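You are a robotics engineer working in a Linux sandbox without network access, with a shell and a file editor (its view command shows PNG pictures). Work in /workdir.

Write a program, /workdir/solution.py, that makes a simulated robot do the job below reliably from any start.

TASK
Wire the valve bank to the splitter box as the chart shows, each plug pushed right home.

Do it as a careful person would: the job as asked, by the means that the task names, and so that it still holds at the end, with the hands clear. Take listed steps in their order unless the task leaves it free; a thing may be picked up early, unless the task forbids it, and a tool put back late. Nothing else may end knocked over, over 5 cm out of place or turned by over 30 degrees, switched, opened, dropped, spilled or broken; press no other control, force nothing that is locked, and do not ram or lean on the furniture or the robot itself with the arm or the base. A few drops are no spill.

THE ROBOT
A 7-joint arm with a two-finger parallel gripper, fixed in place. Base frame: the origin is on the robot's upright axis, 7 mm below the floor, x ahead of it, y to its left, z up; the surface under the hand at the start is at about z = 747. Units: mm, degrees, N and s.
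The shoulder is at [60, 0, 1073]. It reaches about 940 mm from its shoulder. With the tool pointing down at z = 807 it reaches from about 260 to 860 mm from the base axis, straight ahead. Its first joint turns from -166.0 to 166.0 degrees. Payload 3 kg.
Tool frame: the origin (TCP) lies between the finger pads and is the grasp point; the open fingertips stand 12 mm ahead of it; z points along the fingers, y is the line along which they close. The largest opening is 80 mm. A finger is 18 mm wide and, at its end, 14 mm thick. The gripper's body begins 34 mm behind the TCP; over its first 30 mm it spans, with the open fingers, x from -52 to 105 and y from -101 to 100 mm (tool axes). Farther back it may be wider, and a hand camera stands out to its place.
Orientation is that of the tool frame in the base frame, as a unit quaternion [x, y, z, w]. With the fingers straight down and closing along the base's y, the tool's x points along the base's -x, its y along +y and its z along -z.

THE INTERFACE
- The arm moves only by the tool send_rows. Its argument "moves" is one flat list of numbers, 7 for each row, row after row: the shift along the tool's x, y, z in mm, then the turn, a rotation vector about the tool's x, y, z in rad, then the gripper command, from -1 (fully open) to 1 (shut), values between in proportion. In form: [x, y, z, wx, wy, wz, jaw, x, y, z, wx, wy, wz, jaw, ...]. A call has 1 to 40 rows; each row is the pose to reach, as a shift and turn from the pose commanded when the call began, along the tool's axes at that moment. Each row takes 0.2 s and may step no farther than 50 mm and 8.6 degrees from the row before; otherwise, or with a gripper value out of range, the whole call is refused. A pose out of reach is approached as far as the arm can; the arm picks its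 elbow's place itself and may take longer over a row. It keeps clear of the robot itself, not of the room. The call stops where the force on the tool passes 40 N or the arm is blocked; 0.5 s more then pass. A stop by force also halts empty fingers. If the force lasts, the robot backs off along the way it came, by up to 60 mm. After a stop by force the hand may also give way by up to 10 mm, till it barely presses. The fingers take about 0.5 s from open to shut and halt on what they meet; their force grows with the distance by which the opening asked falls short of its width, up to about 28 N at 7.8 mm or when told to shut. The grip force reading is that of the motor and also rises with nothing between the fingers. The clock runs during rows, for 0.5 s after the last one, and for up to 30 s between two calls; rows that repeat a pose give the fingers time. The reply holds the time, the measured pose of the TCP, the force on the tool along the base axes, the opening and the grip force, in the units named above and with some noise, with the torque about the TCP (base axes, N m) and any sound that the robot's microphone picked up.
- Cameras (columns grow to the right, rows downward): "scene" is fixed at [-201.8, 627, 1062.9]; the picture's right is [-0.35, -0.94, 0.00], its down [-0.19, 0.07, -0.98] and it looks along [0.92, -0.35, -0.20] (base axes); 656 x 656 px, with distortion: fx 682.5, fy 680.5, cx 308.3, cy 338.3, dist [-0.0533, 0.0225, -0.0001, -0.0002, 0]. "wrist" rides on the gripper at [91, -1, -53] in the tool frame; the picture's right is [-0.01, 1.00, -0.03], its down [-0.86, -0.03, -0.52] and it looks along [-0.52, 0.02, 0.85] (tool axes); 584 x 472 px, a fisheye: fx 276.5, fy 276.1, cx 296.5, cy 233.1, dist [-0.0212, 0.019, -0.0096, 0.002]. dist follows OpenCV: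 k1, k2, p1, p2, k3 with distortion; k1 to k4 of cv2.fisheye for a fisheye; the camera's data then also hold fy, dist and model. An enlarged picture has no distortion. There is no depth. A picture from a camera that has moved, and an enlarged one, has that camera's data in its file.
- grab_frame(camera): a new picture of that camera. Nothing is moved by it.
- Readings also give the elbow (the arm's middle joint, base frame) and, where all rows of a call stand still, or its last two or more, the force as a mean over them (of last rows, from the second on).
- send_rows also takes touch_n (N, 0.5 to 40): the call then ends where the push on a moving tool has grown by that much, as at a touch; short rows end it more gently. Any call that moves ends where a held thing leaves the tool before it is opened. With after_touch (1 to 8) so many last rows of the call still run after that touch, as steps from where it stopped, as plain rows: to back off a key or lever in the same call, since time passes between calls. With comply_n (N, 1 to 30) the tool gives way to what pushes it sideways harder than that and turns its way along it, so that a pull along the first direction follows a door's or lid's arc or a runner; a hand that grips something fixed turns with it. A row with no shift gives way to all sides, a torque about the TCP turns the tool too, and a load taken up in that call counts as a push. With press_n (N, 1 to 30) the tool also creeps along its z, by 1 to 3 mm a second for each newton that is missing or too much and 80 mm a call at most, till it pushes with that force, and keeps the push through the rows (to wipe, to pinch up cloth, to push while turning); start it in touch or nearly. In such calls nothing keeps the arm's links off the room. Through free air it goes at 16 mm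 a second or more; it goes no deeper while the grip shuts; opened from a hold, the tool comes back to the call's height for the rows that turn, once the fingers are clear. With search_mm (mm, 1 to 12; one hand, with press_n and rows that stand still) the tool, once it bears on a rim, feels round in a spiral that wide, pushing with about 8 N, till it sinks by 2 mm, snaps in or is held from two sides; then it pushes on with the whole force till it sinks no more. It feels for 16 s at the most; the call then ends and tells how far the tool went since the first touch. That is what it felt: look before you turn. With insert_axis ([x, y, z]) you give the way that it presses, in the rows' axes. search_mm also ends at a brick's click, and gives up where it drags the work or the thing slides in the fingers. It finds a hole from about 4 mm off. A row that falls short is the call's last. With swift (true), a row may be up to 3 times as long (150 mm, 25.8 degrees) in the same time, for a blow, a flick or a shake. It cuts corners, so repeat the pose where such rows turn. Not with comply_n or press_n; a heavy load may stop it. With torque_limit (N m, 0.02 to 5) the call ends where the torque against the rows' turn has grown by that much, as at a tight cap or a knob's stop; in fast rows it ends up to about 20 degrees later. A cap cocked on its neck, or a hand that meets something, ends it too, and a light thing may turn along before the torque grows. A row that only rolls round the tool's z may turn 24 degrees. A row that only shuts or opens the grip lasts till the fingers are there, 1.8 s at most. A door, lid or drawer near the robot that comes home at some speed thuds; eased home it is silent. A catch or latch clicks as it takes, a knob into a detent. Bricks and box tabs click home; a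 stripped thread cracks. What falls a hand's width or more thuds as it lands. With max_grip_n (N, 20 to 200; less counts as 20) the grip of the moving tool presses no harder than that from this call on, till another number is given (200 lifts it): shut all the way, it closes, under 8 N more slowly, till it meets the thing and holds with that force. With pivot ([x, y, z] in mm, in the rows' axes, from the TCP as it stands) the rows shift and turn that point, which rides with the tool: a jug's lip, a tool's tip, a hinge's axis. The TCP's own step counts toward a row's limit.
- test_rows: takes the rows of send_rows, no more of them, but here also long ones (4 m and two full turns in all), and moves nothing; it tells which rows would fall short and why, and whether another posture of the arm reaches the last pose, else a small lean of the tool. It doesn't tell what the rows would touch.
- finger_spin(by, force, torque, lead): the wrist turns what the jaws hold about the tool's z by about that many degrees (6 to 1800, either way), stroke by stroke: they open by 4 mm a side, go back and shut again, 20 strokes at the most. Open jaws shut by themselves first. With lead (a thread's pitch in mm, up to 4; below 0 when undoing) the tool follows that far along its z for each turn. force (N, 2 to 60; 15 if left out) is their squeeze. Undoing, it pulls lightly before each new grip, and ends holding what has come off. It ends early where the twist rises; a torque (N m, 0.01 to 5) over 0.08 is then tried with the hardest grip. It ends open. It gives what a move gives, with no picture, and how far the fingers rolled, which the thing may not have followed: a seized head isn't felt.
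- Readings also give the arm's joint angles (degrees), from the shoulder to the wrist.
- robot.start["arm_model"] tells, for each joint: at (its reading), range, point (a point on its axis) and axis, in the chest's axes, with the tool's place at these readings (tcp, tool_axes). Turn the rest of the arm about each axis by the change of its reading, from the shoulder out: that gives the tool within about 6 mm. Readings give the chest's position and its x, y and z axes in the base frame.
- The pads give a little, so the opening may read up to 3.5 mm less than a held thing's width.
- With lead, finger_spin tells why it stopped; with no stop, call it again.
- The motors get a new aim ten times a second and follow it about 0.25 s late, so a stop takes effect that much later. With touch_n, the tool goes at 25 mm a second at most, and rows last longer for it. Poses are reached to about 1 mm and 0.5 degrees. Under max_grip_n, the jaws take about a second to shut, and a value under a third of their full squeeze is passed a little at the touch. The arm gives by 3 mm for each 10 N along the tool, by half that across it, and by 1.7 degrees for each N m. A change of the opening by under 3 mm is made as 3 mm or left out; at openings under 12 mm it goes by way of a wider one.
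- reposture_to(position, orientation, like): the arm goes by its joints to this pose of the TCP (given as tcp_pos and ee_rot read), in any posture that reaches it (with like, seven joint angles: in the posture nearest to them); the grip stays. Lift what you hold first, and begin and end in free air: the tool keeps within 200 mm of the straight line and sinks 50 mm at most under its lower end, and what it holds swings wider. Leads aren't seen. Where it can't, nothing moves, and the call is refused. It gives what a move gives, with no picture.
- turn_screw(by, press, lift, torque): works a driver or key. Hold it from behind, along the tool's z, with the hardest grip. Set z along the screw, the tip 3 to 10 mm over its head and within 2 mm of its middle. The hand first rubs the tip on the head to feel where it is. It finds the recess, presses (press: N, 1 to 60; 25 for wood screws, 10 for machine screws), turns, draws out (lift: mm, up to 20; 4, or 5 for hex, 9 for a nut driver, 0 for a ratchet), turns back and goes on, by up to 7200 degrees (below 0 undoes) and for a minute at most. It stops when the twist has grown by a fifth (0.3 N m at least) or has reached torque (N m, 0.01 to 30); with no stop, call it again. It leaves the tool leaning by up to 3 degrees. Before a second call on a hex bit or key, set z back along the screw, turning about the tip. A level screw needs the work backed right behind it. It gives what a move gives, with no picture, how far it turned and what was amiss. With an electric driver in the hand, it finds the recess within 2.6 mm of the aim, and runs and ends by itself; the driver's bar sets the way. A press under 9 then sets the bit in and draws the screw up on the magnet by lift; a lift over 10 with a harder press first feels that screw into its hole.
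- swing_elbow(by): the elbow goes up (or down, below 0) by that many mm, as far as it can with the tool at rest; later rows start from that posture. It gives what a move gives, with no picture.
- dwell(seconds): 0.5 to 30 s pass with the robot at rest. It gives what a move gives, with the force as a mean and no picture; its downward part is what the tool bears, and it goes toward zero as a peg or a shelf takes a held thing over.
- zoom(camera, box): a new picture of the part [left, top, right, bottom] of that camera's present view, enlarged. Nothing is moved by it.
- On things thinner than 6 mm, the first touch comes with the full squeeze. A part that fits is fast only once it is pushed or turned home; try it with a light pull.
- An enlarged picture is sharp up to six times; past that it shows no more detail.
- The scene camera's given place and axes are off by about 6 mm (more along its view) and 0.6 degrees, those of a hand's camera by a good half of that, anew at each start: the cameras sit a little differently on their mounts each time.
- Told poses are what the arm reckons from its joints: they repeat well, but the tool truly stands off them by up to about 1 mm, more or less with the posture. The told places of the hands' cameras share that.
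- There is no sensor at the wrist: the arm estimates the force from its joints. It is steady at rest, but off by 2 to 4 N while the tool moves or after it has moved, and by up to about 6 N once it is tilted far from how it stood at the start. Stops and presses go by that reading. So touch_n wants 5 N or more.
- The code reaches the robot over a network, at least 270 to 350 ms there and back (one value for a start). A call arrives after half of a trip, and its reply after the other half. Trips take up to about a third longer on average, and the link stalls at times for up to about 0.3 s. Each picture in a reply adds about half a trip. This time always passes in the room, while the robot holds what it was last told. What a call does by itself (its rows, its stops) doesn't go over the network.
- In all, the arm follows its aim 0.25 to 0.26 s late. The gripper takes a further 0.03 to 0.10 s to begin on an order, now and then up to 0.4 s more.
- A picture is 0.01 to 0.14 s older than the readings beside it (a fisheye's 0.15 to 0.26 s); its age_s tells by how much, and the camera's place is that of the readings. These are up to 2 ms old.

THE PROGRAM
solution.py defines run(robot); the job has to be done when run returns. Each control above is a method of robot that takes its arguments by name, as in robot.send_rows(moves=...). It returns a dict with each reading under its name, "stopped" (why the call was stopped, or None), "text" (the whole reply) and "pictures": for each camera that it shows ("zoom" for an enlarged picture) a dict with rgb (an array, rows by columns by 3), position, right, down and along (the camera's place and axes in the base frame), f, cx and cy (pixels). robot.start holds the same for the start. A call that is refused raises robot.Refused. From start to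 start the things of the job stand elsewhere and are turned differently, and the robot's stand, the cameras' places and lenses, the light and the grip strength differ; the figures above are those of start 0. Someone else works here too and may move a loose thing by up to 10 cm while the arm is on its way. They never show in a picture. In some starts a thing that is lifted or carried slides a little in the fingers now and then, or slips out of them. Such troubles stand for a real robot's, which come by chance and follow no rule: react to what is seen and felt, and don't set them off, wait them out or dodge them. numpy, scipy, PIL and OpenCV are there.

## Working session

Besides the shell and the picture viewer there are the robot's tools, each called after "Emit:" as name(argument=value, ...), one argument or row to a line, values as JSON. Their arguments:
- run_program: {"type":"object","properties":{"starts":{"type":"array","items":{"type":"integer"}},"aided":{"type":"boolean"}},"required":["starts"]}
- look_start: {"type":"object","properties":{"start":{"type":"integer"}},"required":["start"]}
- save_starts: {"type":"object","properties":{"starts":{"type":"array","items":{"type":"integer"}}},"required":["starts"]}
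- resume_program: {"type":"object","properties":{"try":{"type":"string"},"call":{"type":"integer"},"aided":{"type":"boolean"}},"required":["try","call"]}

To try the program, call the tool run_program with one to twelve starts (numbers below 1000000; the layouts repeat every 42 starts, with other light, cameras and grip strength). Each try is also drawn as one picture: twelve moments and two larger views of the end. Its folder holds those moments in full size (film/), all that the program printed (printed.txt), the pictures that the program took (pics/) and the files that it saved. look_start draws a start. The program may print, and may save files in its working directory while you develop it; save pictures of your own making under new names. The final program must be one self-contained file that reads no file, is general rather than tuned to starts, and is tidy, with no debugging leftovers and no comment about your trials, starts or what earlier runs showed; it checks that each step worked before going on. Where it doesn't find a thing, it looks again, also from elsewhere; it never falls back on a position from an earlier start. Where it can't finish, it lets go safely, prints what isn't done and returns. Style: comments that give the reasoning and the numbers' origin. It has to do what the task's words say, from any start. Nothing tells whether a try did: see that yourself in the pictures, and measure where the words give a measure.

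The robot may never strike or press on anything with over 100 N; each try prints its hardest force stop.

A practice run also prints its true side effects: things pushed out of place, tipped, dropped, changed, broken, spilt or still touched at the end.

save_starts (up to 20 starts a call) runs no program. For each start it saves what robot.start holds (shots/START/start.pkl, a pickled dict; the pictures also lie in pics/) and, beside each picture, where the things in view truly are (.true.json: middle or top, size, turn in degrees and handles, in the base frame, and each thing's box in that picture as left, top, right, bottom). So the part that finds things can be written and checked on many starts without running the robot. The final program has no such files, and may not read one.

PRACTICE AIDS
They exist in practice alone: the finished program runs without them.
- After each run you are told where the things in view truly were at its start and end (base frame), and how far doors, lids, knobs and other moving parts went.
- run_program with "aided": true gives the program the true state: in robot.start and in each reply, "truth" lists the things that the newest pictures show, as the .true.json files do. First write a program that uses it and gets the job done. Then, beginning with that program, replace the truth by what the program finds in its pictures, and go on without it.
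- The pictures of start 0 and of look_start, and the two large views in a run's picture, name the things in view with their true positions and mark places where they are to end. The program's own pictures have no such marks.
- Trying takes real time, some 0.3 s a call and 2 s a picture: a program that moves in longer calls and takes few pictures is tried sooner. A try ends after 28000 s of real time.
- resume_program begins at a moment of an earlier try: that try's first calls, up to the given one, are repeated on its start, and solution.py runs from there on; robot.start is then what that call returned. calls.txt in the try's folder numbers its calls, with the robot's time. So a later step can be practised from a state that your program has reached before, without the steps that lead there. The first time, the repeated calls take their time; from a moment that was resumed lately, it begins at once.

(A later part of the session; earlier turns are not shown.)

```bash
cd /workdir/dev; cat src/f_plan.py
```

```text
# ---------------------------------------------------------------------------------- planning grips

# `kind` is "straight" for a grip to plug in with, "pinch" for one that only serves to move the
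# plug, "rake" for shut fingers set down behind it.
Grip = namedtuple("Grip", "cost kind hand opening")


def plug_points(frame, scale):
    """Points all over a plug's surface."""
    sections = [(x, np.interp(x, (-21, -10.6, -10.5, 22, 22.1), (3, 4.4, 7.5, 7.5, 4.2)))
                for x in np.arange(-20.5, PLUG_TIP + 0.1, 2.5)]
    return apply(frame, rings(*sections) * scale)


def clearance(hand, boxes, points):
    return box_distance(apply(inv(hand), points), boxes).min(initial=99.0)


class Planner:
    """Ways to take hold of one plug among the blocks and the other leads."""

    def __init__(self, survey, plug, port, failed):
        self.bench, self.arm, self.scale = survey.bench, survey.bench.arm, survey.bench.scale
        self.plug, self.port, self.failed = plug, port, failed
        self.middle = plug.pose[:3, 3]
        nothing = [np.empty((0, 3))]
        self.fixed = np.concatenate([self.bench.block_points()] + [plug_points(self.bench.seat(other), self.scale)
                                                                   for other in self.bench.seated])
        self.plugs = np.concatenate(nothing + [plug_points(other.pose, self.scale)
                                               for other in survey.plugs if other is not plug])
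        self.cables = np.concatenate([survey.cables[colour] for colour in COLOURS if colour != plug.colour])
        self.own_cable = survey.cables[plug.colour]
        self.own = np.r_[plug_points(plug.pose, self.scale), self.own_cable]

    def has_room(self, hand, opening):
        """Whether the arm reaches the pose, 2.5 mm clear of all that is fixed."""
        corners = apply(hand, np.concatenate([grid(*box.T).reshape(-1, 3) for box in HAND_BOXES]))
        near = self.fixed[norm(self.fixed - hand[:3, 3], axis=1) < 160]
        return (self.arm.reaches(hand) and corners[:, 2].min() > 5
                and clearance(hand, np.r_[HAND_BOXES, finger_boxes(opening)], near) > 2.5)

    def crowding(self, hand, opening):
        """A cost for the other leads in the hand's way, and for grips that failed before."""
        fingers = finger_boxes(opening)[:3]
        fingers[:, 0, 1] = -fingers[:, 1, 1]        # with the space that they sweep in closing
        plug_gap = clearance(hand, np.r_[fingers, HAND_BOXES], self.plugs)
        near = self.cables[norm(self.cables - hand[:3, 3], axis=1) < 70]
        cable_gap = clearance(hand, fingers, near) - CABLE_RADIUS
        # The hand's body may bend an arching cable down a little.
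        bend = CABLE_RADIUS - clearance(hand, HAND_BOXES, self.cables[::4])
        repeats = sum(norm((hand - old)[:3, 3]) < 7 and norm((hand - old)[:3, 0]) < 0.3 for old in self.failed)
        return (3 * max(1.5 - plug_gap, 0) ** 2 + 1.5 * max(0.5 - cable_gap, 0) ** 2 + 0.3 * max(bend, 0)
                + 12 * repeats)

    def best(self, grips):
        """The cheapest of the grips that the hand can make, with its full cost; else None."""
        best, limit = None, 60
        for grip in sorted(grips, key=lambda grip: grip.cost):
            if grip.cost >= limit:
                break
            cost = grip.cost + self.crowding(grip.hand, grip.opening)
            if cost < limit and self.has_room(grip.hand, grip.opening):
                best, limit = grip._replace(cost=cost), cost
        return best

    @staticmethod
    def hand_at(point, heading, pitch, depth):
        """The hand with its fingertips `depth` beyond the point, or as low as the floor allows."""
        hand = pose(point, heading, pitch) @ pose((0, 0, -depth))
        tips = apply(hand, grid([-9.5, 9.5], [-28, 28], [0]))
        return shifted(hand, (0, 0, max((floor_height(tips) + 0.8 - tips[..., 2]).max(), 0)))

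    def straight(self):
        """Grips on the body with the tip pointing away from the camera. Leaning a little toward
        the tip gives the camera the best view of it; a shallow grip stays above flat cables."""
        heading, pitch, _ = angles(self.plug.pose)
        for along, lean, depth in itertools.product((0, -4, 4, 8), range(-20, 21, 5), (6, 3.5)):
            hand = self.hand_at(apply(self.plug.pose, (along, 0, 0)), heading, pitch + lean, depth)
            if self.has_room(self.bench.seat(self.port) @ inv(self.plug.pose) @ hand, LET_GO):
                cost = 0.15 * abs(along) + 0.08 * abs(lean + 5) + 0.8 * (6 - depth)
                yield Grip(cost, "straight", hand, PLUG_WIDTH * self.scale + 9)
                yield Grip(cost + 1.5, "straight", hand, PLUG_WIDTH * self.scale + 4.5)

    def pinches(self):
        """Grips anywhere from the nose to the start of the cable, also askew or from the front."""
        heading = angles(self.plug.pose)[0]
        spots = [(cost, apply(self.plug.pose, (along * self.scale, 0, 0)), heading)
                 for cost, along in ((0, 0), (1, -10), (1, 12), (2, 22), (2, -22), (4, 32))]
        last, distance = spots[4][1], norm(self.own_cable - self.middle, axis=1)
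        for back in (35, 48, 61):
            ring = self.own_cable[(np.abs(distance - back) < 3) & (norm(self.own_cable - last, axis=1) < 22)]
            if len(ring):
                x, y, _ = last - ring.mean(0)
                last = ring.mean(0)
                spots.append((back / 8, last, np.degrees(np.arctan2(y, x))))
        core = np.r_[apply(self.plug.pose, grid(np.arange(-28, 29), [0], [0]) * self.scale), self.own_cable]
        between_pads = np.array([[(-9, -20, 0), (9, 20, 18)]])
        for (cost, point, heading), skew, flip, pitch, depth in itertools.product(
                spots, range(-40, 41, 20), (0, 180), range(-45, 16, 15), (6, 2.5)):
            hand = self.hand_at(point, heading + skew + flip, pitch, depth)
            x, y, _ = np.abs(apply(inv(hand), self.own)).T
            opening = max(2 * y[(x < 10) & (y < 25)].max(initial=0) + 5, 12.5)
            bite = -clearance(hand, between_pads, core)
            if bite > 0.8:
                cost += 12 + 0.005 * skew ** 2 + flip / 90 + 0.06 * abs(pitch) + 0.8 * max(6 - bite, 0)
                yield Grip(cost, "pinch", hand, opening)

    def rakes(self):
        """Places for the shut fingertips behind the plug. Leaning far out over the front, the hand
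        gets them right up to a block's foot."""
        for along, behind, height, heading, pitch in itertools.product(
                (8, -18, 25), (21, 16, 11, 6), (1, 6, 11), range(0, 360, 15), (-48, -35, -20, 0, 15)):
            point = apply(self.plug.pose, (along, 0, 0)) + (0, behind, 0)
            hand = shifted(self.hand_at(point, heading, pitch, 7), (0, 0, height))
            if -108 < self.arm.twist(hand) < 198:
                overlap = max(-clearance(hand, finger_boxes(0), self.own[:176]), 0)
                cost = 28 + 0.1 * abs(along - 8) + 0.5 * height + 0.04 * abs(pitch) + 3 * overlap
                yield Grip(cost, "rake", hand, 0.0)

    def grip(self, plug_in=True):
        """The best grip of any kind; with `plug_in` off, the best that only moves the plug."""
        found = []
        for grips, enough in ((self.straight, 13), (self.pinches, 30), (self.rakes, 0))[not plug_in:]:
            found += filter(None, [self.best(grips())])
            if any(grip.cost < enough for grip in found):
                break
        return min(found, key=lambda grip: grip.cost, default=None)

    def burden(self):
        """0 to 1: how near the plug another lead lies on top of this one."""
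        if not len(self.cables):
            return 0.0
        gap, nearest = KDTree(self.own[:, :2]).query(self.cables[:, :2])
        above = self.cables[(gap < 7) & (np.abs(self.cables[:, 2] - self.own[nearest, 2] - 8) < 5.5)]
        distance = np.sort(norm(above - self.middle, axis=1))
        return max(1 - distance[3] / 130, 0) if len(distance) > 3 else 0.0

    def free_place(self, hand):
        """Where the hand, now holding the lead, should go to lay the plug down in the open."""
        side, held = side_of(self.port), inv(self.plug.pose) @ hand
        others = KDTree(np.r_[self.plugs, self.cables, self.fixed][:, :2])
        places = []
        for x, y, turn in itertools.product(range(60, 341, 20), range(-220, -50, 15), range(-15, 61, 15)):
            place = pose((side * x, y, PLUG_WIDTH * self.scale / 2 + 1), 90 - side * (90 - turn))
            room = others.query(apply(place, grid([-15, 0, 15, 30], [0], [0]))[:, :2])[0].min()
            on_edge = abs(y + 163) < 16
            # Drawing the plug outward would drag the lead's other end along.
            cost = (0.04 * norm(place[:3, 3] - self.middle) + 0.06 * max(x - side * self.middle[0], 0)
                    + 0.03 * abs(wrap(angles(place)[0] - angles(self.plug.pose)[0])) + 8 * on_edge - min(room, 32))
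            if norm(place[:3, 3] - self.middle) > 20:
                places.append((cost, place))
        for _, place in sorted(places, key=lambda item: item[0]):
            target = place @ held
            target = self.hand_at(target[:3, 3], *angles(target)[:2], 0)
            if self.has_room(target, 30) and all(self.has_room(place @ pose((-6, 0, -6), turn), 30)
                                                 for turn in (-12, 12)):
                return target
        return None
```

```bash
cd /workdir/dev; cat src/g_job.py
```

```text
# ----------------------------------------------------------------------------------------- the job

def find_seat(view, seat, scale):
    """The expected seat, moved sideways to where the view shows a dark bore in a lighter rim."""
    offsets = np.arange(-10, 10.01, 0.1)
    patch = np.log(view.sample(view.grey, apply(seat, grid([COLLAR_END * scale], offsets, offsets))) + 15)
    distance = norm(grid(offsets[35:-35], offsets[35:-35]), axis=-1)
    matches = []
    for radius in np.arange(4.5, 5.35, 0.1) * scale:
        rim, bore = (np.exp(-((distance - r) / 0.25) ** 2) for r in (radius, radius - 0.7))
        match = cv2.matchTemplate(patch, np.float32(rim / rim.sum() - bore / bore.sum()), cv2.TM_CCORR)
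        i, j = np.unravel_index(match.argmax(), match.shape)
        matches.append((match[i, j], 0.1 * i - 3.5, 0.1 * j - 3.5))
        matches[-1] += (radius / scale,)  # DEV
    contrast, y, z = max(matches)[:3]
    print("  rim", np.round(max(matches), 2))  # DEV
    if contrast < 0.1:      # a bare face gives 0.02, a socket 0.3 or more
        raise Setback("the socket is not where it was")
    return seat @ pose((0, y, z))


def tilt_to_collar(view, frame, scale):
    """The plug's pose, tilted so that its collar ends where the view turns from bright to dark.
    That edge lies near the tip, whose height matters most."""
    rises = np.arange(-3, 3.01, 0.05)
    strip = apply(frame, grid([COLLAR_END], np.arange(-2, 2.1, 0.25), PLUG_WIDTH / 2 + rises) * scale)
    brightness = np.log(view.sample(view.rgb.min(-1), strip).mean(0) + 10)
    rise = rises[0] + 0.05 * peak(-ndimage.gaussian_filter1d(brightness, 3, order=1))
    return frame @ pose(pitch=np.degrees(rise / COLLAR_END))


def find_held_plug(view, colour, guess, scale):
    """The pose of the plug between the fingers; `guess` is right unless it has slid in them."""
    sights, fits = [Sight(view)], []
    for slide, tilt in itertools.product((0, -7, 7), (0, -18, 18)):
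        fits.append(fit_plug(sights, colour, guess @ pose((slide, 0, 0), 0, tilt), scale, (3, 1, 3, 0.3, 5), False))
        if fits[-1][1] > 0.85:
            break
    found, share = max(fits, key=lambda fit: fit[1])
    if share < 0.5:
        raise Setback(f"the {colour} plug does not sit in the fingers as it should")
    found = tilt_to_collar(view, found, scale)
    ends = [(0, 0, 0), (PLUG_TIP, 0, 0)]  # DEV
    print("  held", len(fits), round(share, 2), (apply(inv(guess) @ found, ends) - ends).round(1).tolist(), angles(inv(guess) @ found)[1].round(1))  # DEV
    # The pads hide the plug's flanks, so it looks farther off; the correction was measured by touch.
    return found @ pose((-1.2, 0, -0.15))


class Job:
    MOST_ROUNDS, MOST_TRIES = 45, 10        # in all and for one port; mostly one a port will do

    def __init__(self, robot, arm):
        self.arm = arm
        self.bench = Bench(robot, arm)
        self.chart = self.bench.read_chart()
        self.nose = (PLUG_TIP - COLLAR_END) * self.bench.scale
        self.tries = Counter()      # by port
        self.failed = []            # hand poses of grips that came to nothing
        self.last_seen = {}         # by port: where its plug is thought to lie
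        self.unchecked = set()      # blocks that may have moved or lost a plug since they were seen

    def open_ports(self):
        return [port for port in range(8) if port not in self.bench.seated]

    def name(self, port):
        return f"{self.chart[port]} plug for port {PORTS[port]}"

    def both_loose(self, port):
        """Whether neither end of this port's lead is plugged in."""
        return all(self.chart[other] != self.chart[port] for other in self.bench.seated)

    def work(self):
        for _ in range(self.MOST_ROUNDS):
            try:
                while self.unchecked:
                    self.inspect(self.unchecked.pop())
                ports = [port for port in self.open_ports() if self.tries[port] < self.MOST_TRIES]
                if not ports:
                    return
                self.take_turn(ports)
            except (Setback, self.arm.robot.Refused) as setback:
                print(f"Setback: {setback}")
                self.let_go()
                self.unchecked = {0, 1}

    def urgency(self, port):
        """Low for the port to do next. Inner ports come first: that leaves each lead slack for its
        other end, and a plug in an outermost port juts out over those still lying on the board."""
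        return 0.05 * abs(self.bench.seat(port)[0, 3]) + 20 * (port in (0, 7)) + 3 * self.tries[port]

    def take_turn(self, ports):
        """Survey one side, then seat the plug there that is best to take, or move it clear."""
        first = min(ports, key=self.urgency)
        self.tries[first] += 1
        survey = self.search(first)
        options = []
        for port in ports:
            plug = self.plug_for(port, survey)
            if plug and side_of(port) == side_of(first):
                self.last_seen[port] = plug.pose[:3, 3]
                planner = Planner(survey, plug, port, self.failed)
                grip = planner.grip()
                print("  option", self.name(port), plug.pose[:3, 3].round(), angles(plug.pose)[:2].round(), round(planner.burden(), 2), grip and (grip.kind, round(grip.cost, 1), angles(grip.hand)[:2].round()))  # DEV
                if grip:
                    cost = grip.cost + 12 * planner.burden() + self.urgency(port) - 3 * (port == first)
                    options.append((cost, planner, grip))
        if not options:
            raise Setback(f"no way to take the {self.name(first)}")
        _, planner, grip = min(options, key=lambda option: option[0])
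        port, plug = planner.port, planner.plug
        self.tries[first] -= 1
        self.tries[port] += 1
        print("DO", self.name(port), grip.kind)  # DEV
        found = self.check_place(plug, grip)
        self.failed.append(grip.hand)
        grip = grip._replace(hand=found @ inv(plug.pose) @ grip.hand)
        if grip.kind == "straight":
            self.plug_in(port, found, grip)
        elif grip.kind == "pinch":
            self.move_clear(planner, grip)
        else:
            self.rake(grip)

    def plug_for(self, port, survey):
        """The loose plug of the port's colour that lies most toward the port's side."""
        side, seats = side_of(port), [self.bench.seat(other) for other in self.bench.seated]
        loose = [plug for plug in survey.plugs if plug.colour == self.chart[port]
                 and not (self.both_loose(port) and side * plug.pose[0, 3] < -100)
                 and all(norm((plug.pose - seat)[:3, 3]) > 14 for seat in seats)]
        return max(loose, key=lambda plug: side * plug.pose[0, 3], default=None)

    def search(self, port):
        """A survey with the port's plug near its middle. The leads are a little longer than the row
        of blocks, so the first look is at that row's end."""
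        side = side_of(port)
        spots = [self.last_seen.get(port, (255 * side, -90))[:2]]
        spots += [(x * side, y) for x, y in ((255, -90), (110, -90), (220, -220), (360, -20), (0, -200), (-110, -90))]
        for x, y in spots:
            survey = Survey(self.bench, x, -90 if -160 < y < -30 else y - 30 * (y > -30))
            plug = self.plug_for(port, survey)
            if plug and norm(plug.pose[:2, 3] - survey.spot) > 100:
                survey = Survey(self.bench, plug.pose[0, 3], plug.pose[1, 3] - 20)
                plug = self.plug_for(port, survey)
            if plug:
                return survey
        raise Setback(f"the {self.name(port)} was not found")

    def check_place(self, plug, grip):
        """A last look from above the grip, as the lead may have been moved since the survey."""
        above = pose((*grip.hand[:2, 3], TRAVEL_Z), angles(grip.hand)[0], max(angles(grip.hand)[1], 0))
        self.arm.travel(self.bench.within_reach(above), grip.opening)
        found, share = fit_plug([Sight(self.bench.look())], plug.colour, plug.pose, self.bench.scale,
                                leeway=(2, 3, 0.05, 5, 0.2))
        print("  check", round(share, 2), (inv(plug.pose) @ found)[:3, 3].round(1), angles(inv(plug.pose) @ found).round(1))  # DEV
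        if share < 0.4 or norm((found - plug.pose)[:3, 3]) > 4:
            raise Setback(f"the {plug.colour} plug is no longer where it was")
        return found

    def reach_down(self, grip):
        """Lower the fingers by feel over the last 35 mm, where the hand is down among the blocks."""
        arm = self.arm
        arm.glide(at_height(grip.hand, max(grip.hand[2, 3] + 35, 75)), shifted(grip.hand, (0, 0, 35)), step=25)
        if arm.glide(shifted(grip.hand, (0, 0, 18)), step=5, touch_n=8):
            arm.go(grip.hand, step=3, touch_n=8)
        miss = (arm.hand - grip.hand)[:3, 3]
        print("  down", miss.round(1), arm.force.round(), arm.width, arm.reply["stopped"])  # DEV
        if norm(miss) > (8 if grip.kind == "rake" else 3):
            raise Setback("the fingers met something on the way down")

    def take(self, grip):
        self.reach_down(grip)
        self.arm.grip(0.0)
        # The pads give, so the body reads about 1 mm under its width; 8 % more across its corners.
        width = PLUG_WIDTH * self.bench.scale
        least, most = (width - 3, width + 1.5) if grip.kind == "straight" else (1, grip.opening)
        print("  width", self.arm.width, round(width, 1))  # DEV
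        if not least < self.arm.width < most:
            self.arm.grip(grip.opening)
            raise Setback("the fingers did not close on the plug alone")

    def carry(self, *targets):
        if not self.arm.glide(*targets, step=15) or self.arm.width < 1:
            print("  carry", self.arm.reply["text"])  # DEV
            raise Setback("the lead slipped out or caught on something on the way")

    def move_clear(self, planner, grip):
        target = planner.free_place(grip.hand)
        if target is None:
            raise Setback(f"no free place for the {self.name(planner.port)}")
        self.take(grip)
        self.last_seen[planner.port] = target[:3, 3]
        # From 50 mm up the hand's body clears the blocks, and the plug the other leads.
        height = max(self.arm.aim[2, 3] + 10, 50)
        self.carry(at_height(self.arm.aim, height), at_height(target, height), shifted(target, (0, 0, 20)))
        self.arm.go(target, step=4, touch_n=8)
        self.arm.grip(self.arm.width + 12)

    def rake(self, grip):
        """Draw the plug toward the front till the hand's whole width has room beside the blocks."""
        self.reach_down(grip)
        start = shifted(self.arm.aim, (0, 0, 0.5))
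        self.arm.go(shifted(start, (0, min(-115 - start[1, 3], -40), 0)), step=5, touch_n=12)

    def plug_in(self, port, found, grip):
        arm, seat = self.arm, self.bench.seat(port)
        self.unchecked |= {port // 4} if self.both_loose(port) else {0, 1}
        self.take(grip)
        arm.sounds.clear()
        # Closing has centred the plug between the pads and turned it along them.
        held = inv(arm.hand) @ found
        held = pose(held[:3, 3] * (1, 0, 1), 0, angles(held)[1])
        in_socket = norm((found - seat)[:3, 3]) < 8
        if not in_socket:
            self.last_seen[port] = (found[:3, 3] + seat[:3, 3]) / 2
            before = seat @ pose((-45, 0, 0)) @ inv(held)
            self.carry(at_height(arm.aim, CARRY_Z), at_height(before, CARRY_Z))
            self.last_seen[port] = before[:3, 3]
            for feel in (False, False, True, True):
                held, seat = self.sight(port, held)
                if self.enter(held, seat, feel):
                    break
            else:
                raise Setback(f"the {self.name(port)} did not find its socket")
        home = self.press_home(held, seat)
        arm.grip(LET_GO)
        if not home:
            raise Setback(f"the {self.name(port)} did not go right home")
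        self.bench.seated.add(port)

    def sight(self, port, held):
        """Hold the plug just short of its socket, and so low that one enlarged picture shows both.
        Returns the plug's pose in the hand, where it may have slid, and its pose when seated."""
        bench, seat = self.bench, self.bench.seat(port)
        for _ in range(3):
            # The camera looks down on the tip by about 30 degrees plus the plug's tilt in the hand.
            near = seat @ pose((-self.nose - 13, 0, min(0.3 * angles(held)[1] - 5, 0)))
            self.carry(near @ inv(held))
            view, guess = bench.zoom(apply(near, (14, 0, 3)), 78), self.arm.hand @ held
            found = find_held_plug(view, self.chart[port], guess, bench.scale)
            held = inv(self.arm.hand) @ found
            if norm(apply(found - guess, (PLUG_TIP, 0, 0))) < 3:
                break
        seat = find_seat(view, seat, bench.scale)
        hand = seat @ inv(held)
        room = clearance(hand, np.r_[HAND_BOXES, finger_boxes(LET_GO)], bench.block_points())
        if self.arm.stretch(hand) > 717 or room < 1:
            raise Setback(f"the {self.name(port)} has slid too far in the fingers")
        return held, seat

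    def depth(self, held, seat):
        """How far the held plug's tip is past the block's face."""
        return self.nose + (inv(seat) @ self.arm.hand @ held)[0, 3]

    def advance(self, seat, distance, aside=(0, 0)):
        return self.arm.go(shifted(self.arm.aim, seat[:3, :3] @ (distance, *aside)), step=2)

    def enter(self, held, seat, feel):
        """Put the nose into the socket, with `feel` searching round it; back off if that fails.

        Under 13 N even a tight plug sinks by 5 mm, while one on the rim stays put. The blocks only
        begin to slide at 22 N."""
        arm = self.arm
        far, near = (seat @ pose((-self.nose - gap, 0, 0)) @ inv(held) for gap in (8, 2))
        arm.glide(far, step=4)
        arm.glide(near, step=3)
        print("    tip", apply(inv(seat) @ arm.hand @ held, (self.nose, 0, 0)).round(1), arm.force.round())  # DEV
        if feel:
            axis = (inv(TOOL_IN_HAND) @ held)[:3, 0]
            arm.send([arm.aim] * 10, press_n=10, search_mm=4, insert_axis=[float(value) for value in axis])
            print("    feel", arm.reply["stopped"], apply(inv(seat) @ arm.hand @ held, (self.nose, 0, 0)).round(1), arm.force.round())  # DEV
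        for _ in range(8):
            missing = 14 - arm.push(seat)[0]
            if missing < 2 or not self.advance(seat, min(missing / ARM_STIFFNESS, 3)):
                break
            print("    push", apply(inv(seat) @ arm.hand @ held, (self.nose, 0, 0)).round(1), ((arm.idle_force - arm.force) @ seat[:3, :3]).round(), arm.sounds[-1])  # DEV
            if self.depth(held, seat) > 3.5:
                break
        if self.depth(held, seat) > 3.5:
            return True
        print("  JAM")  # DEV
        arm.glide(far, step=4)
        return False

    def press_home(self, held, seat):
        """Press till the plug snaps in, then by 6 N more, which takes it the last 1.5 mm to its
        stop. Going on 2.5 mm past that would only mean that the block or the grip is sliding."""
        arm, enough, snapped = self.arm, 29, False
        for _ in range(16):
            if not snapped and "snap" in " ".join(arm.sounds):
                enough, snapped = np.clip(arm.push(seat)[0] + 6, 15, enough), True
            missing = enough - arm.push(seat)[0]
            if missing < 1 or self.depth(held, seat) > self.nose + 2.5:
                break
            # The arm bends aside as it pushes, which would wedge the nose: so give way.
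            aside = np.clip(-0.7 * arm.push(seat)[1:] / ARM_STIFFNESS, -0.6, 0.6)
            self.advance(seat, min(missing / ARM_STIFFNESS + 0.4, 1.8), aside)
            print("    home", apply(inv(seat) @ arm.hand @ held, (self.nose, 0, 0)).round(1), ((arm.idle_force - arm.force) @ seat[:3, :3]).round(), arm.sounds[-1])  # DEV
        short = self.nose - self.depth(held, seat)
        # Ease off without ever pulling.
        self.advance(seat, min((arm.hand - arm.aim)[:3, 3] @ seat[:3, 0] + 1, 0))
        print("  HOME", snapped, round(-short, 1), round(enough), "eased", round(arm.push(seat)[0]))  # DEV
        return short < (2.5 if snapped else 1)

    def inspect(self, block):
        """Look at a block and its plugs from above; a plug that isn't home counts as loose again."""
        bench = self.bench
        sights = [Sight(bench.locate(block))]
        for port in sorted(port for port in bench.seated if port // 4 == block):
            seat = bench.seat(port)
            found, share = fit_plug(sights, self.chart[port], seat, bench.scale, (5, 2, 0.02, 3, 0.2), False)
            print("  inspect", PORTS[port], round(share, 2), (inv(seat) @ found)[:2, 3].round(1))  # DEV
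            if share < 0.4 or (inv(seat) @ found)[0, 3] < -1.5:
                print(f"The {self.name(port)} is not home.")
                bench.seated.remove(port)
                self.last_seen[port] = seat[:3, 3]

    def let_go(self):
        """Lay down whatever is held, well in front of the blocks, and lift the hand clear."""
        arm = self.arm
        if arm.opening == 0 and arm.width > 1:
            if arm.hand[2, 3] > 25:
                clear = shifted(arm.aim, (0, min(-120 - arm.aim[1, 3], 0), 0))
                arm.go(clear, step=10, touch_n=15)
                arm.go(Planner.hand_at(arm.aim[:3, 3] * (1, 1, 0), *angles(clear)[:2], -2), step=5, touch_n=8)
            arm.grip(arm.width + 12)
        arm.travel(at_height(arm.aim, TRAVEL_Z + 60))


def run(robot):
    try:
        job = Job(robot, Arm(robot))
    except (Setback, robot.Refused) as setback:
        print(f"Nothing is wired: {setback}")
        return
    job.work()
    job.let_go()
    left = [job.name(port) for port in job.open_ports()]
    print(f"Not done: {', '.join(left)}." if left else "All eight plugs are home.")
```

```bash
cd /workdir/dev; cat src/c_view.py src/d_bench.py
```

```text
# ---------------------------------------------------------------------------------------- pictures

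class View:
    """A picture with its camera's model and pose."""

    def __init__(self, picture):
        self.rgb = np.asarray(picture["rgb"], np.float32)
        self.told = pose(picture["position"])
        axes = np.array([picture["right"], picture["down"], picture["along"]], float).T
        self.told[:3, :3] = Rotation.from_matrix(axes).as_matrix()
        self.camera = self.told
        self.focal = np.array([picture["f"], picture.get("fy", picture["f"])], float)
        self.centre = np.array([picture["cx"], picture["cy"]], float)
        self.fisheye = picture.get("model") == "fisheye"
        k = picture.get("dist", np.zeros(5))
        self.radial = [k[3], k[2], k[1], k[0], 1] if self.fisheye else [k[4], k[1], k[0], 1]

    def place(self, board, mount):
        """Refer the camera to the board frame; `mount` is its error, a shift and a turn."""
        error = pose(mount[:3])
        error[:3, :3] = Rotation.from_rotvec(mount[3:], degrees=True).as_matrix()
        self.camera = inv(board) @ self.told @ error
        return self

    @property
    def position(self):
        return self.camera[:3, 3]

    def project(self, points):
        local = apply(inv(self.camera), points)
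        aside, ahead = np.hypot(local[..., :1], local[..., 1:2]) + 1e-9, local[..., 2:]
        radius = np.arctan2(aside, ahead) if self.fisheye else aside / np.maximum(ahead, 1e-3)
        radius = np.minimum(radius, 1.6)        # far outside the picture the polynomial folds back
        radius = radius * np.polyval(self.radial, radius ** 2)
        return local[..., :2] * (radius / aside) * self.focal + self.centre

    def rays(self, pixels):
        xy = (np.asarray(pixels, float) - self.centre) / self.focal
        radius = distorted = norm(xy, axis=-1, keepdims=True) + 1e-9
        for _ in range(5):
            radius = distorted / np.polyval(self.radial, radius ** 2)
        angle = radius if self.fisheye else np.arctan(radius)
        local = np.concatenate([xy / distorted * np.sin(angle), np.cos(angle)], -1)
        return local @ self.camera[:3, :3].T

    def sample(self, image, points, order=1):
        """The values of a one-channel image where the points show; 0 outside the picture."""
        pixels = self.project(points)
        return ndimage.map_coordinates(image, [pixels[..., 1], pixels[..., 0]], order=order,
                                       output=np.float32)

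    def sample_rgb(self, points):
        return np.stack([self.sample(self.rgb[..., k], points) for k in range(3)], -1)

    @property
    def grey(self):
        return self.rgb.mean(-1)


def colour_masks(rgb):
    """A mask for each lead colour."""
    hue, saturation, value = cv2.split(cv2.cvtColor(rgb / np.float32(255), cv2.COLOR_RGB2HSV))
    hue = (hue + 30) % 360 - 30
    # The beige board has yellow's hue, but a saturation under 0.25; near black, hue is only noise.
    vivid = (saturation > 0.38) & (saturation * value > 0.08)
    spans = ((-25, 22), (30, 70), (90, 170), (200, 255))
    # Mixes of R, G and B that are about 0 on board and table. Blur spreads them evenly, so the true
    # border lies where they have fallen to half.
    mixes = np.float32([(1, -1.07, 0), (0, 1, -1.15), (-1, 1, 0), (-0.9, 0, 1)])
    masks = {}
    for colour, (low, high), mix in zip(COLOURS, spans, mixes):
        strength = rgb @ mix * ((hue > low) & (hue < high))
        strongest = ndimage.maximum_filter(strength * vivid, 5)
        masks[colour] = (strongest > 15) & (strength > 0.45 * strongest)
    return masks


def colour_codes(masks):
    """The masks as one image: 1 to 4 in the order of COLOURS, 0 for none."""
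    return sum((k + 1) * masks[colour] for k, colour in enumerate(COLOURS)).astype(np.uint8)


def peak(profile):
    """Index of the maximum, refined by a parabola through its neighbours."""
    i = int(np.clip(np.argmax(profile), 1, len(profile) - 2))
    a, b, c = profile[i - 1:i + 2]
    return i + np.clip(0.5 * (a - c) / min(a - 2 * b + c, -1e-9), -1, 1)


# --------------------------------------------------------------------------------- board and chart

def guess_board(view):
    """A rough board pose from the scene camera: the leads are a strip about 580 mm long in which
    thin lines of all four colours run side by side, some 95 mm in front of the board's middle."""
    spots = []
    for mask in colour_masks(view.rgb).values():
        patches = ndimage.maximum_filter(ndimage.minimum_filter(mask, 11), 15)
        rays = view.rays(np.argwhere(mask & ~patches)[:, ::-1])
        rays = rays[rays[:, 2] < -0.1]
        spots.append(view.position + rays * (TABLE_Z + 5 - view.position[2]) / rays[:, 2:])
    xs, ys = np.arange(-800, 801, 20), np.arange(300, 901, 20)
    guesses = []
    for yaw in range(-180, 180, 3):
        score = 0
        for points in spots:
            x, y, _ = apply(pose(heading=-yaw), points).T
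            cells = (np.histogram2d(x, y, [xs, ys])[0] > 0).astype(float)
            near = sum(ndimage.maximum_filter1d(cells, size, axis=1) for size in (3, 5, 7))
            score = score + np.sqrt(np.abs(ndimage.uniform_filter1d(near, 29, 0, mode="constant")))
        i, j = np.unravel_index(score.argmax(), score.shape)
        origin = (xs[i] + 10, ys[j] + 10 + 95, TABLE_Z)
        guesses.append((score[i, j], pose(heading=yaw) @ pose(origin)))
    return max(guesses, key=lambda guess: guess[0])[1]


def label_candidates(view, middle, half_x, half_y):
    """Middles of the bright, printed, label-sized rectangles in a level patch round `middle`.
    The light is unknown, so every grey level is tried as the threshold."""
    plane = middle + grid(np.arange(-half_x, half_x, 0.5), np.arange(-half_y, half_y, 0.5), [0])
    grey = view.sample(view.grey, plane, order=3)
    hits = []
    for level in range(60, 250, 8):
        bright = (grey > level).astype(np.uint8)
        for outline in cv2.findContours(bright, cv2.RETR_LIST, cv2.CHAIN_APPROX_SIMPLE)[0]:
            (j, i), size, _ = cv2.minAreaRect(outline)
            if min(size) < 40 or max(size) > 74 or cv2.contourArea(outline, oriented=True) > 0:
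                continue                        # not 20 to 37 mm across, or a hole
            inner = bright[max(int(i) - 18, 0):int(i) + 18, max(int(j) - 18, 0):int(j) + 18]
            if cv2.contourArea(cv2.convexHull(outline)) > 0.87 * np.prod(size) and inner.mean() < 0.85:
                hits.append(plane[0, 0] + (i / 2, j / 2, 0))
    hits, labels = np.array(hits), []
    while len(hits):
        same = norm(hits - hits[0], axis=1) < 8
        labels.append(np.median(hits[same], 0))
        hits = hits[~same]
    return np.reshape(labels, (-1, 3))


def label_rows(points):
    """Every four of the points that are evenly spaced on a line from left to right."""
    rows = []
    for first, last in itertools.permutations(points, 2):
        step = (last - first) / 3
        if 38 < norm(step) < 72 and abs(step[1]) < step[0]:
            miss = norm(points - np.linspace(first, last, 4)[:, None], axis=2)
            if miss.min(1).max() < 5:
                rows.append(points[miss.argmin(1)])
    return rows


def row_spacing(row):
    return norm(row[3] - row[0]) / 3


def row_pose(row):
    """The middle and the direction of the best line through four labels."""
    x, y, _ = np.array([-3, -1, 1, 3]) @ row
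    return pose(row.mean(0), np.degrees(np.arctan2(y, x)))


def find_labels(view):
    """The valves' and the splitter's row of labels, told apart by their spacing; else None."""
    pairs = []
    for valves, splitter in itertools.permutations(label_rows(label_candidates(view, (0, 0, 72), 420, 200)), 2):
        miss = norm(apply(inv(row_pose(valves)), splitter.mean(0)) - np.diff(BLOCK_PLACES, axis=0))
        if 0.72 < row_spacing(splitter) / row_spacing(valves) < 0.85 and miss < 150:
            pairs.append((miss, valves, splitter))
    return min(pairs, key=lambda pair: pair[0])[1:] if pairs else None


def label_middle(view, label, scale):
    """The middle of the label expected at this pose, from its four edges; None if it isn't clear."""
    place = label[:3, 3]
    near = [point for point in label_candidates(view, place, 30, 30) if norm(point - place) < 10]
    too_slanted = (view.position - place)[2] < 0.55 * norm(view.position - place)
    if too_slanted or not near:
        return None
    label, offsets, grey = shifted(label, near[0] - place), np.arange(-3, 3.01, 0.1), view.grey
    for axis, size in enumerate(LABEL_SIZE):
        strip = grid(size * scale / 2 + offsets, np.arange(-11, 11.1, 0.5), [0])
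        edges = []
        for heading in (90 * axis, 90 * axis + 180):
            profile = view.sample(grey, apply(label @ pose(heading=heading), strip)).mean(1)
            fall = -ndimage.gaussian_filter1d(profile, 5, order=1, mode="nearest")
            edges.append(offsets[0] + 0.1 * peak(fall))
        if abs(sum(edges)) > 2.5:
            return None
        label = shifted(label, label[:3, axis] * (edges[0] - edges[1]) / 2)
    return label[:3, 3]


def chart_votes(view):
    """Below the chart's rows of terminals, 1234 and ABCD, eight coloured lines run down, one from
    each. Every scan line that crosses two full sets of colours gives a vote for their order."""
    plane = apply(pose((0, 280, 120), roll=-30), grid(np.arange(-380, 380), [0], np.arange(-120, 230)))
    codes = colour_codes(colour_masks(view.sample_rgb(plane)))
    votes = Counter()
    for slant in range(-15, 16, 3):
        for line in ndimage.rotate(codes, slant, order=0).T:
            runs = [COLOURS[code - 1] for code, run in itertools.groupby(line.tolist())
                    if code and 2 <= len(list(run)) <= 25]
            if len(runs) == 8 and set(runs[:4]) == set(runs[4:]) == set(COLOURS):
                votes[tuple(runs)] += 1
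    return votes


def side_of(port):
    """-1 for the valves' ports, 1 for the splitter's."""
    return 2 * (port // 4) - 1


class Bench:
    """The board, the two blocks that stand loose on it, and the wrist camera's calibration."""

    # Hand poses (position, heading, pitch) that see the labels from many sides. Turning the hand
    # tells the camera's offset from the board's place; leaning it does the same for their heights.
    LOOKS = (((-100, -60, 158), 30, 0), ((-150, -20, 158), 90, 0), ((-200, -50, 135), 165, -25),
             ((-290, -100, 118), 180, 0), ((110, -60, 158), 150, 0), ((160, -70, 190), 90, 20),
             ((210, -60, 138), 20, 0), ((140, -30, 140), 60, -10))

    def __init__(self, robot, arm):
        self.robot, self.arm = robot, arm
        self.mount, self.scale = np.zeros(6), 1.0
        self.gains = {"wrist": 1.0, "zoom": 1.0}
        self.blocks = [pose(place) for place in BLOCK_PLACES]
        self.seated = set()     # ports
        if not any(self.calibrate(*self.find_board()) for _ in range(3)):
            raise Setback("the labels were not seen well enough to measure the board")

    def over_port(self, port, y, z):
        block, index = divmod(port, 4)
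        return self.blocks[block] @ pose(np.array([(index - 1.5) * PORT_SPACING[block], y, z]) * self.scale)

    def label(self, port):
        return self.over_port(port, LABEL_Y, LABEL_Z[port // 4])

    def seat(self, port):
        """The pose of a plug that is home: its nose in the socket, its collar on the face."""
        return self.over_port(port, SOCKET_Y - COLLAR_END, SOCKET_Z) @ pose(heading=90)

    def block_points(self):
        """Points at most 7 mm apart on the blocks' ends, fronts and tops."""
        faces = []
        for block, boxes in zip(self.blocks, BLOCK_BOXES):
            for box in boxes * self.scale:
                points = apply(block, grid(*(np.linspace(a, b, int((b - a) / 7) + 2) for a, b in box.T)))
                faces += [face.reshape(-1, 3) for face in (points[[0, -1]], points[:, 0], points[:, :, -1])]
        return np.concatenate(faces)

    def view(self, reply, camera):
        view = View(reply["pictures"][camera]).place(self.arm.board, self.mount)
        view.rgb = view.rgb * np.float32(self.gains[camera])
        return view

    def look(self):
        view = self.view(self.robot.grab_frame(camera="wrist"), "wrist")
        self.last_view, self.last_hand = view, self.arm.measured()
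        return view

    def zoom(self, point, half):
        """An enlarged picture of the square that reaches `half` pixels around the point."""
        before = self.last_view.place(self.arm.board, self.mount)
        moved = inv(self.arm.board) @ self.last_hand @ inv(self.arm.hand)
        limit = np.array(before.rgb.shape[1::-1]) - half
        x, y = (int(value) for value in np.clip(before.project(apply(moved, point)), half, limit))
        box = [x - half, y - half, x + half, y + half]
        return self.view(self.robot.zoom(camera="wrist", box=box), "zoom")

    def find_board(self):
        """Look where the scene camera shows the leads, and failing that all along the table."""
        first = guess_board(View(self.robot.start["pictures"]["scene"]))
        guesses = [first @ pose(shift) for shift in ((0, 0, 0), (60, 30, -30), (-60, 30, -30))]
        guesses += [pose(SHOULDER * (1, 0, 0), azimuth - 90) @ pose((0, 670, TABLE_Z))
                    for azimuth in range(90, -91, -15)]
        for self.arm.board in guesses:
            self.arm.travel(pose((0, -100, 238), 90))
            view = self.look()
            rows = find_labels(view)
            if rows:
                return view, rows
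        raise Setback("the valve bank and the splitter box were not found")

    def block_under(self, row):
        return at_height(row_pose(row) @ pose((0, -LABEL_Y * self.scale, 0)), 0)

    def calibrate(self, overview, rows):
        """Fit the board's pose, the parts' scale and the camera's mount to sightings of the labels;
        true if enough of these agree."""
        sightings = [(overview, port, pixel) for port, pixel in enumerate(overview.project(np.concatenate(rows)))]
        change = self.block_under(rows[0]) @ inv(self.blocks[0])
        self.arm.board, self.blocks[1] = self.arm.board @ change, inv(change) @ self.block_under(rows[1])
        self.adjust(sightings)
        for position, heading, pitch in self.LOOKS:
            self.arm.travel(self.within_reach(pose(position, heading, pitch)))
            view = self.look()
            for port in range(8):
                middle = label_middle(view, self.label(port), self.scale)
                if middle is not None:
                    sightings.append((view, port, view.project(middle)))
            misses = self.adjust(sightings)
        print("calibrated", len(misses), np.sum(misses < 1), self.mount.round(2), round(self.scale, 3), self.blocks[1][:2, 3].round(1), angles(self.blocks[1])[0].round(2))  # DEV
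        self.balance("wrist", [sighting[:2] for sighting in sightings])
        close = self.zoom(self.label(5)[:3, 3], 150)
        self.balance("zoom", [(close, port) for port in range(4, 8)])
        return np.sum(misses < 1.0) >= 20

    def adjust(self, sightings):
        """Bundle adjustment; returns by how many pixels it misses each sighting."""
        def residuals(x):
            self.arm.board, self.scale, self.mount = pose(x[:3], x[3]), x[4], x[5:11]
            self.blocks[1] = pose(BLOCK_PLACES[1]) @ pose((x[11], x[12], 0), x[13])
            for view in {sighting[0] for sighting in sightings}:
                view.place(self.arm.board, self.mount)
            places = [self.label(port)[:3, 3] for port in range(8)]
            misses = [view.project(places[port]) - pixel for view, port, pixel in sightings]
            # Edges are good to half a pixel, and the mount is said to be good to 3 mm and 0.35
            # degrees. The splitter is in its place unless many sightings say otherwise.
            return np.r_[np.ravel(misses) / 0.5, x[5:] / (3, 3, 3, 0.35, 0.35, 0.35, 0.3, 0.3, 0.1)]

        start = np.r_[self.arm.board[:3, 3], angles(self.arm.board)[0], self.scale, self.mount,
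                      (self.blocks[1][:3, 3] - BLOCK_PLACES[1])[:2], angles(self.blocks[1])[0]]
        best = least_squares(residuals, start, loss="soft_l1", x_scale="jac").x
        return norm(residuals(best)[:-9].reshape(-1, 2), axis=1) * 0.5

    def locate(self, block):
        """Measure anew where a block stands, as it creeps under each push and may be moved by
        someone. Returns the view, which also shows the plugs in it."""
        ports = range(4 * block, 4 * block + 4)
        for viewpoint in ((0, -30, 115), (0, -90, 230), (0, -20, 135), (0, -140, 260), (0, -40, 150)):
            self.arm.travel(self.within_reach(self.blocks[block] @ pose(viewpoint, 90)), WIDE_OPEN)
            view = self.look()
            middle = apply(self.blocks[block], np.array([0, LABEL_Y, LABEL_Z[block]]) * self.scale)
            for row in label_rows(label_candidates(view, middle, 230, 150)):
                if abs(row_spacing(row) - PORT_SPACING[block] * self.scale) < 2:
                    self.blocks[block] = self.block_under(row)
                    row = [label_middle(view, self.label(port), self.scale) for port in ports]
                    if viewpoint[2] < 200 and all(point is not None for point in row):
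                        self.blocks[block] = self.block_under(np.array(row))
                        print("  block", block, (self.blocks[block][:3, 3] - BLOCK_PLACES[block])[:2].round(1), angles(self.blocks[block])[0].round(2))  # DEV
                        return view
        raise Setback(f"the {('valve bank', 'splitter box')[block]} was not seen clearly")

    def balance(self, camera, labels):
        """White balance on the black-on-white labels, leaving out pixels that are clipped."""
        patch = grid(np.arange(-11, 11, 0.5), np.arange(-12, 12, 0.5), [0])
        rgb = np.concatenate([view.sample_rgb(apply(self.label(port), patch)).reshape(-1, 3)
                              for view, port in labels])
        rgb = rgb[(rgb.max(1) < 240) & (rgb.min(1) > 70)]
        if len(rgb) > 50:
            self.gains[camera] = self.gains[camera] * np.median(rgb.mean(1, keepdims=True) / rgb, 0)

    def within_reach(self, hand):
        """A viewpoint drawn toward the robot as far as the arm needs."""
        toward = (apply(inv(self.arm.board), SHOULDER) - hand[:3, 3]) * (1, 1, 0)
        return shifted(hand, toward / norm(toward) * max(self.arm.stretch(hand) - 695, 0))

    def read_chart(self):
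        """The colour that the chart shows for each of PORTS."""
        votes = Counter()
        for x, y, pitch in ((0, -80, 38), (-90, -60, 42), (90, -60, 42), (0, -160, 45), (0, 0, 35)):
            self.arm.travel(pose((x, y, 240), 90, pitch))
            votes += chart_votes(self.look())
            votes += chart_votes(self.zoom((0, 280, 140), 190))
            for order, count in votes.most_common(1):
                if count >= 8 and count > 0.8 * sum(votes.values()):
                    return order
        raise Setback("the chart could not be read")
```

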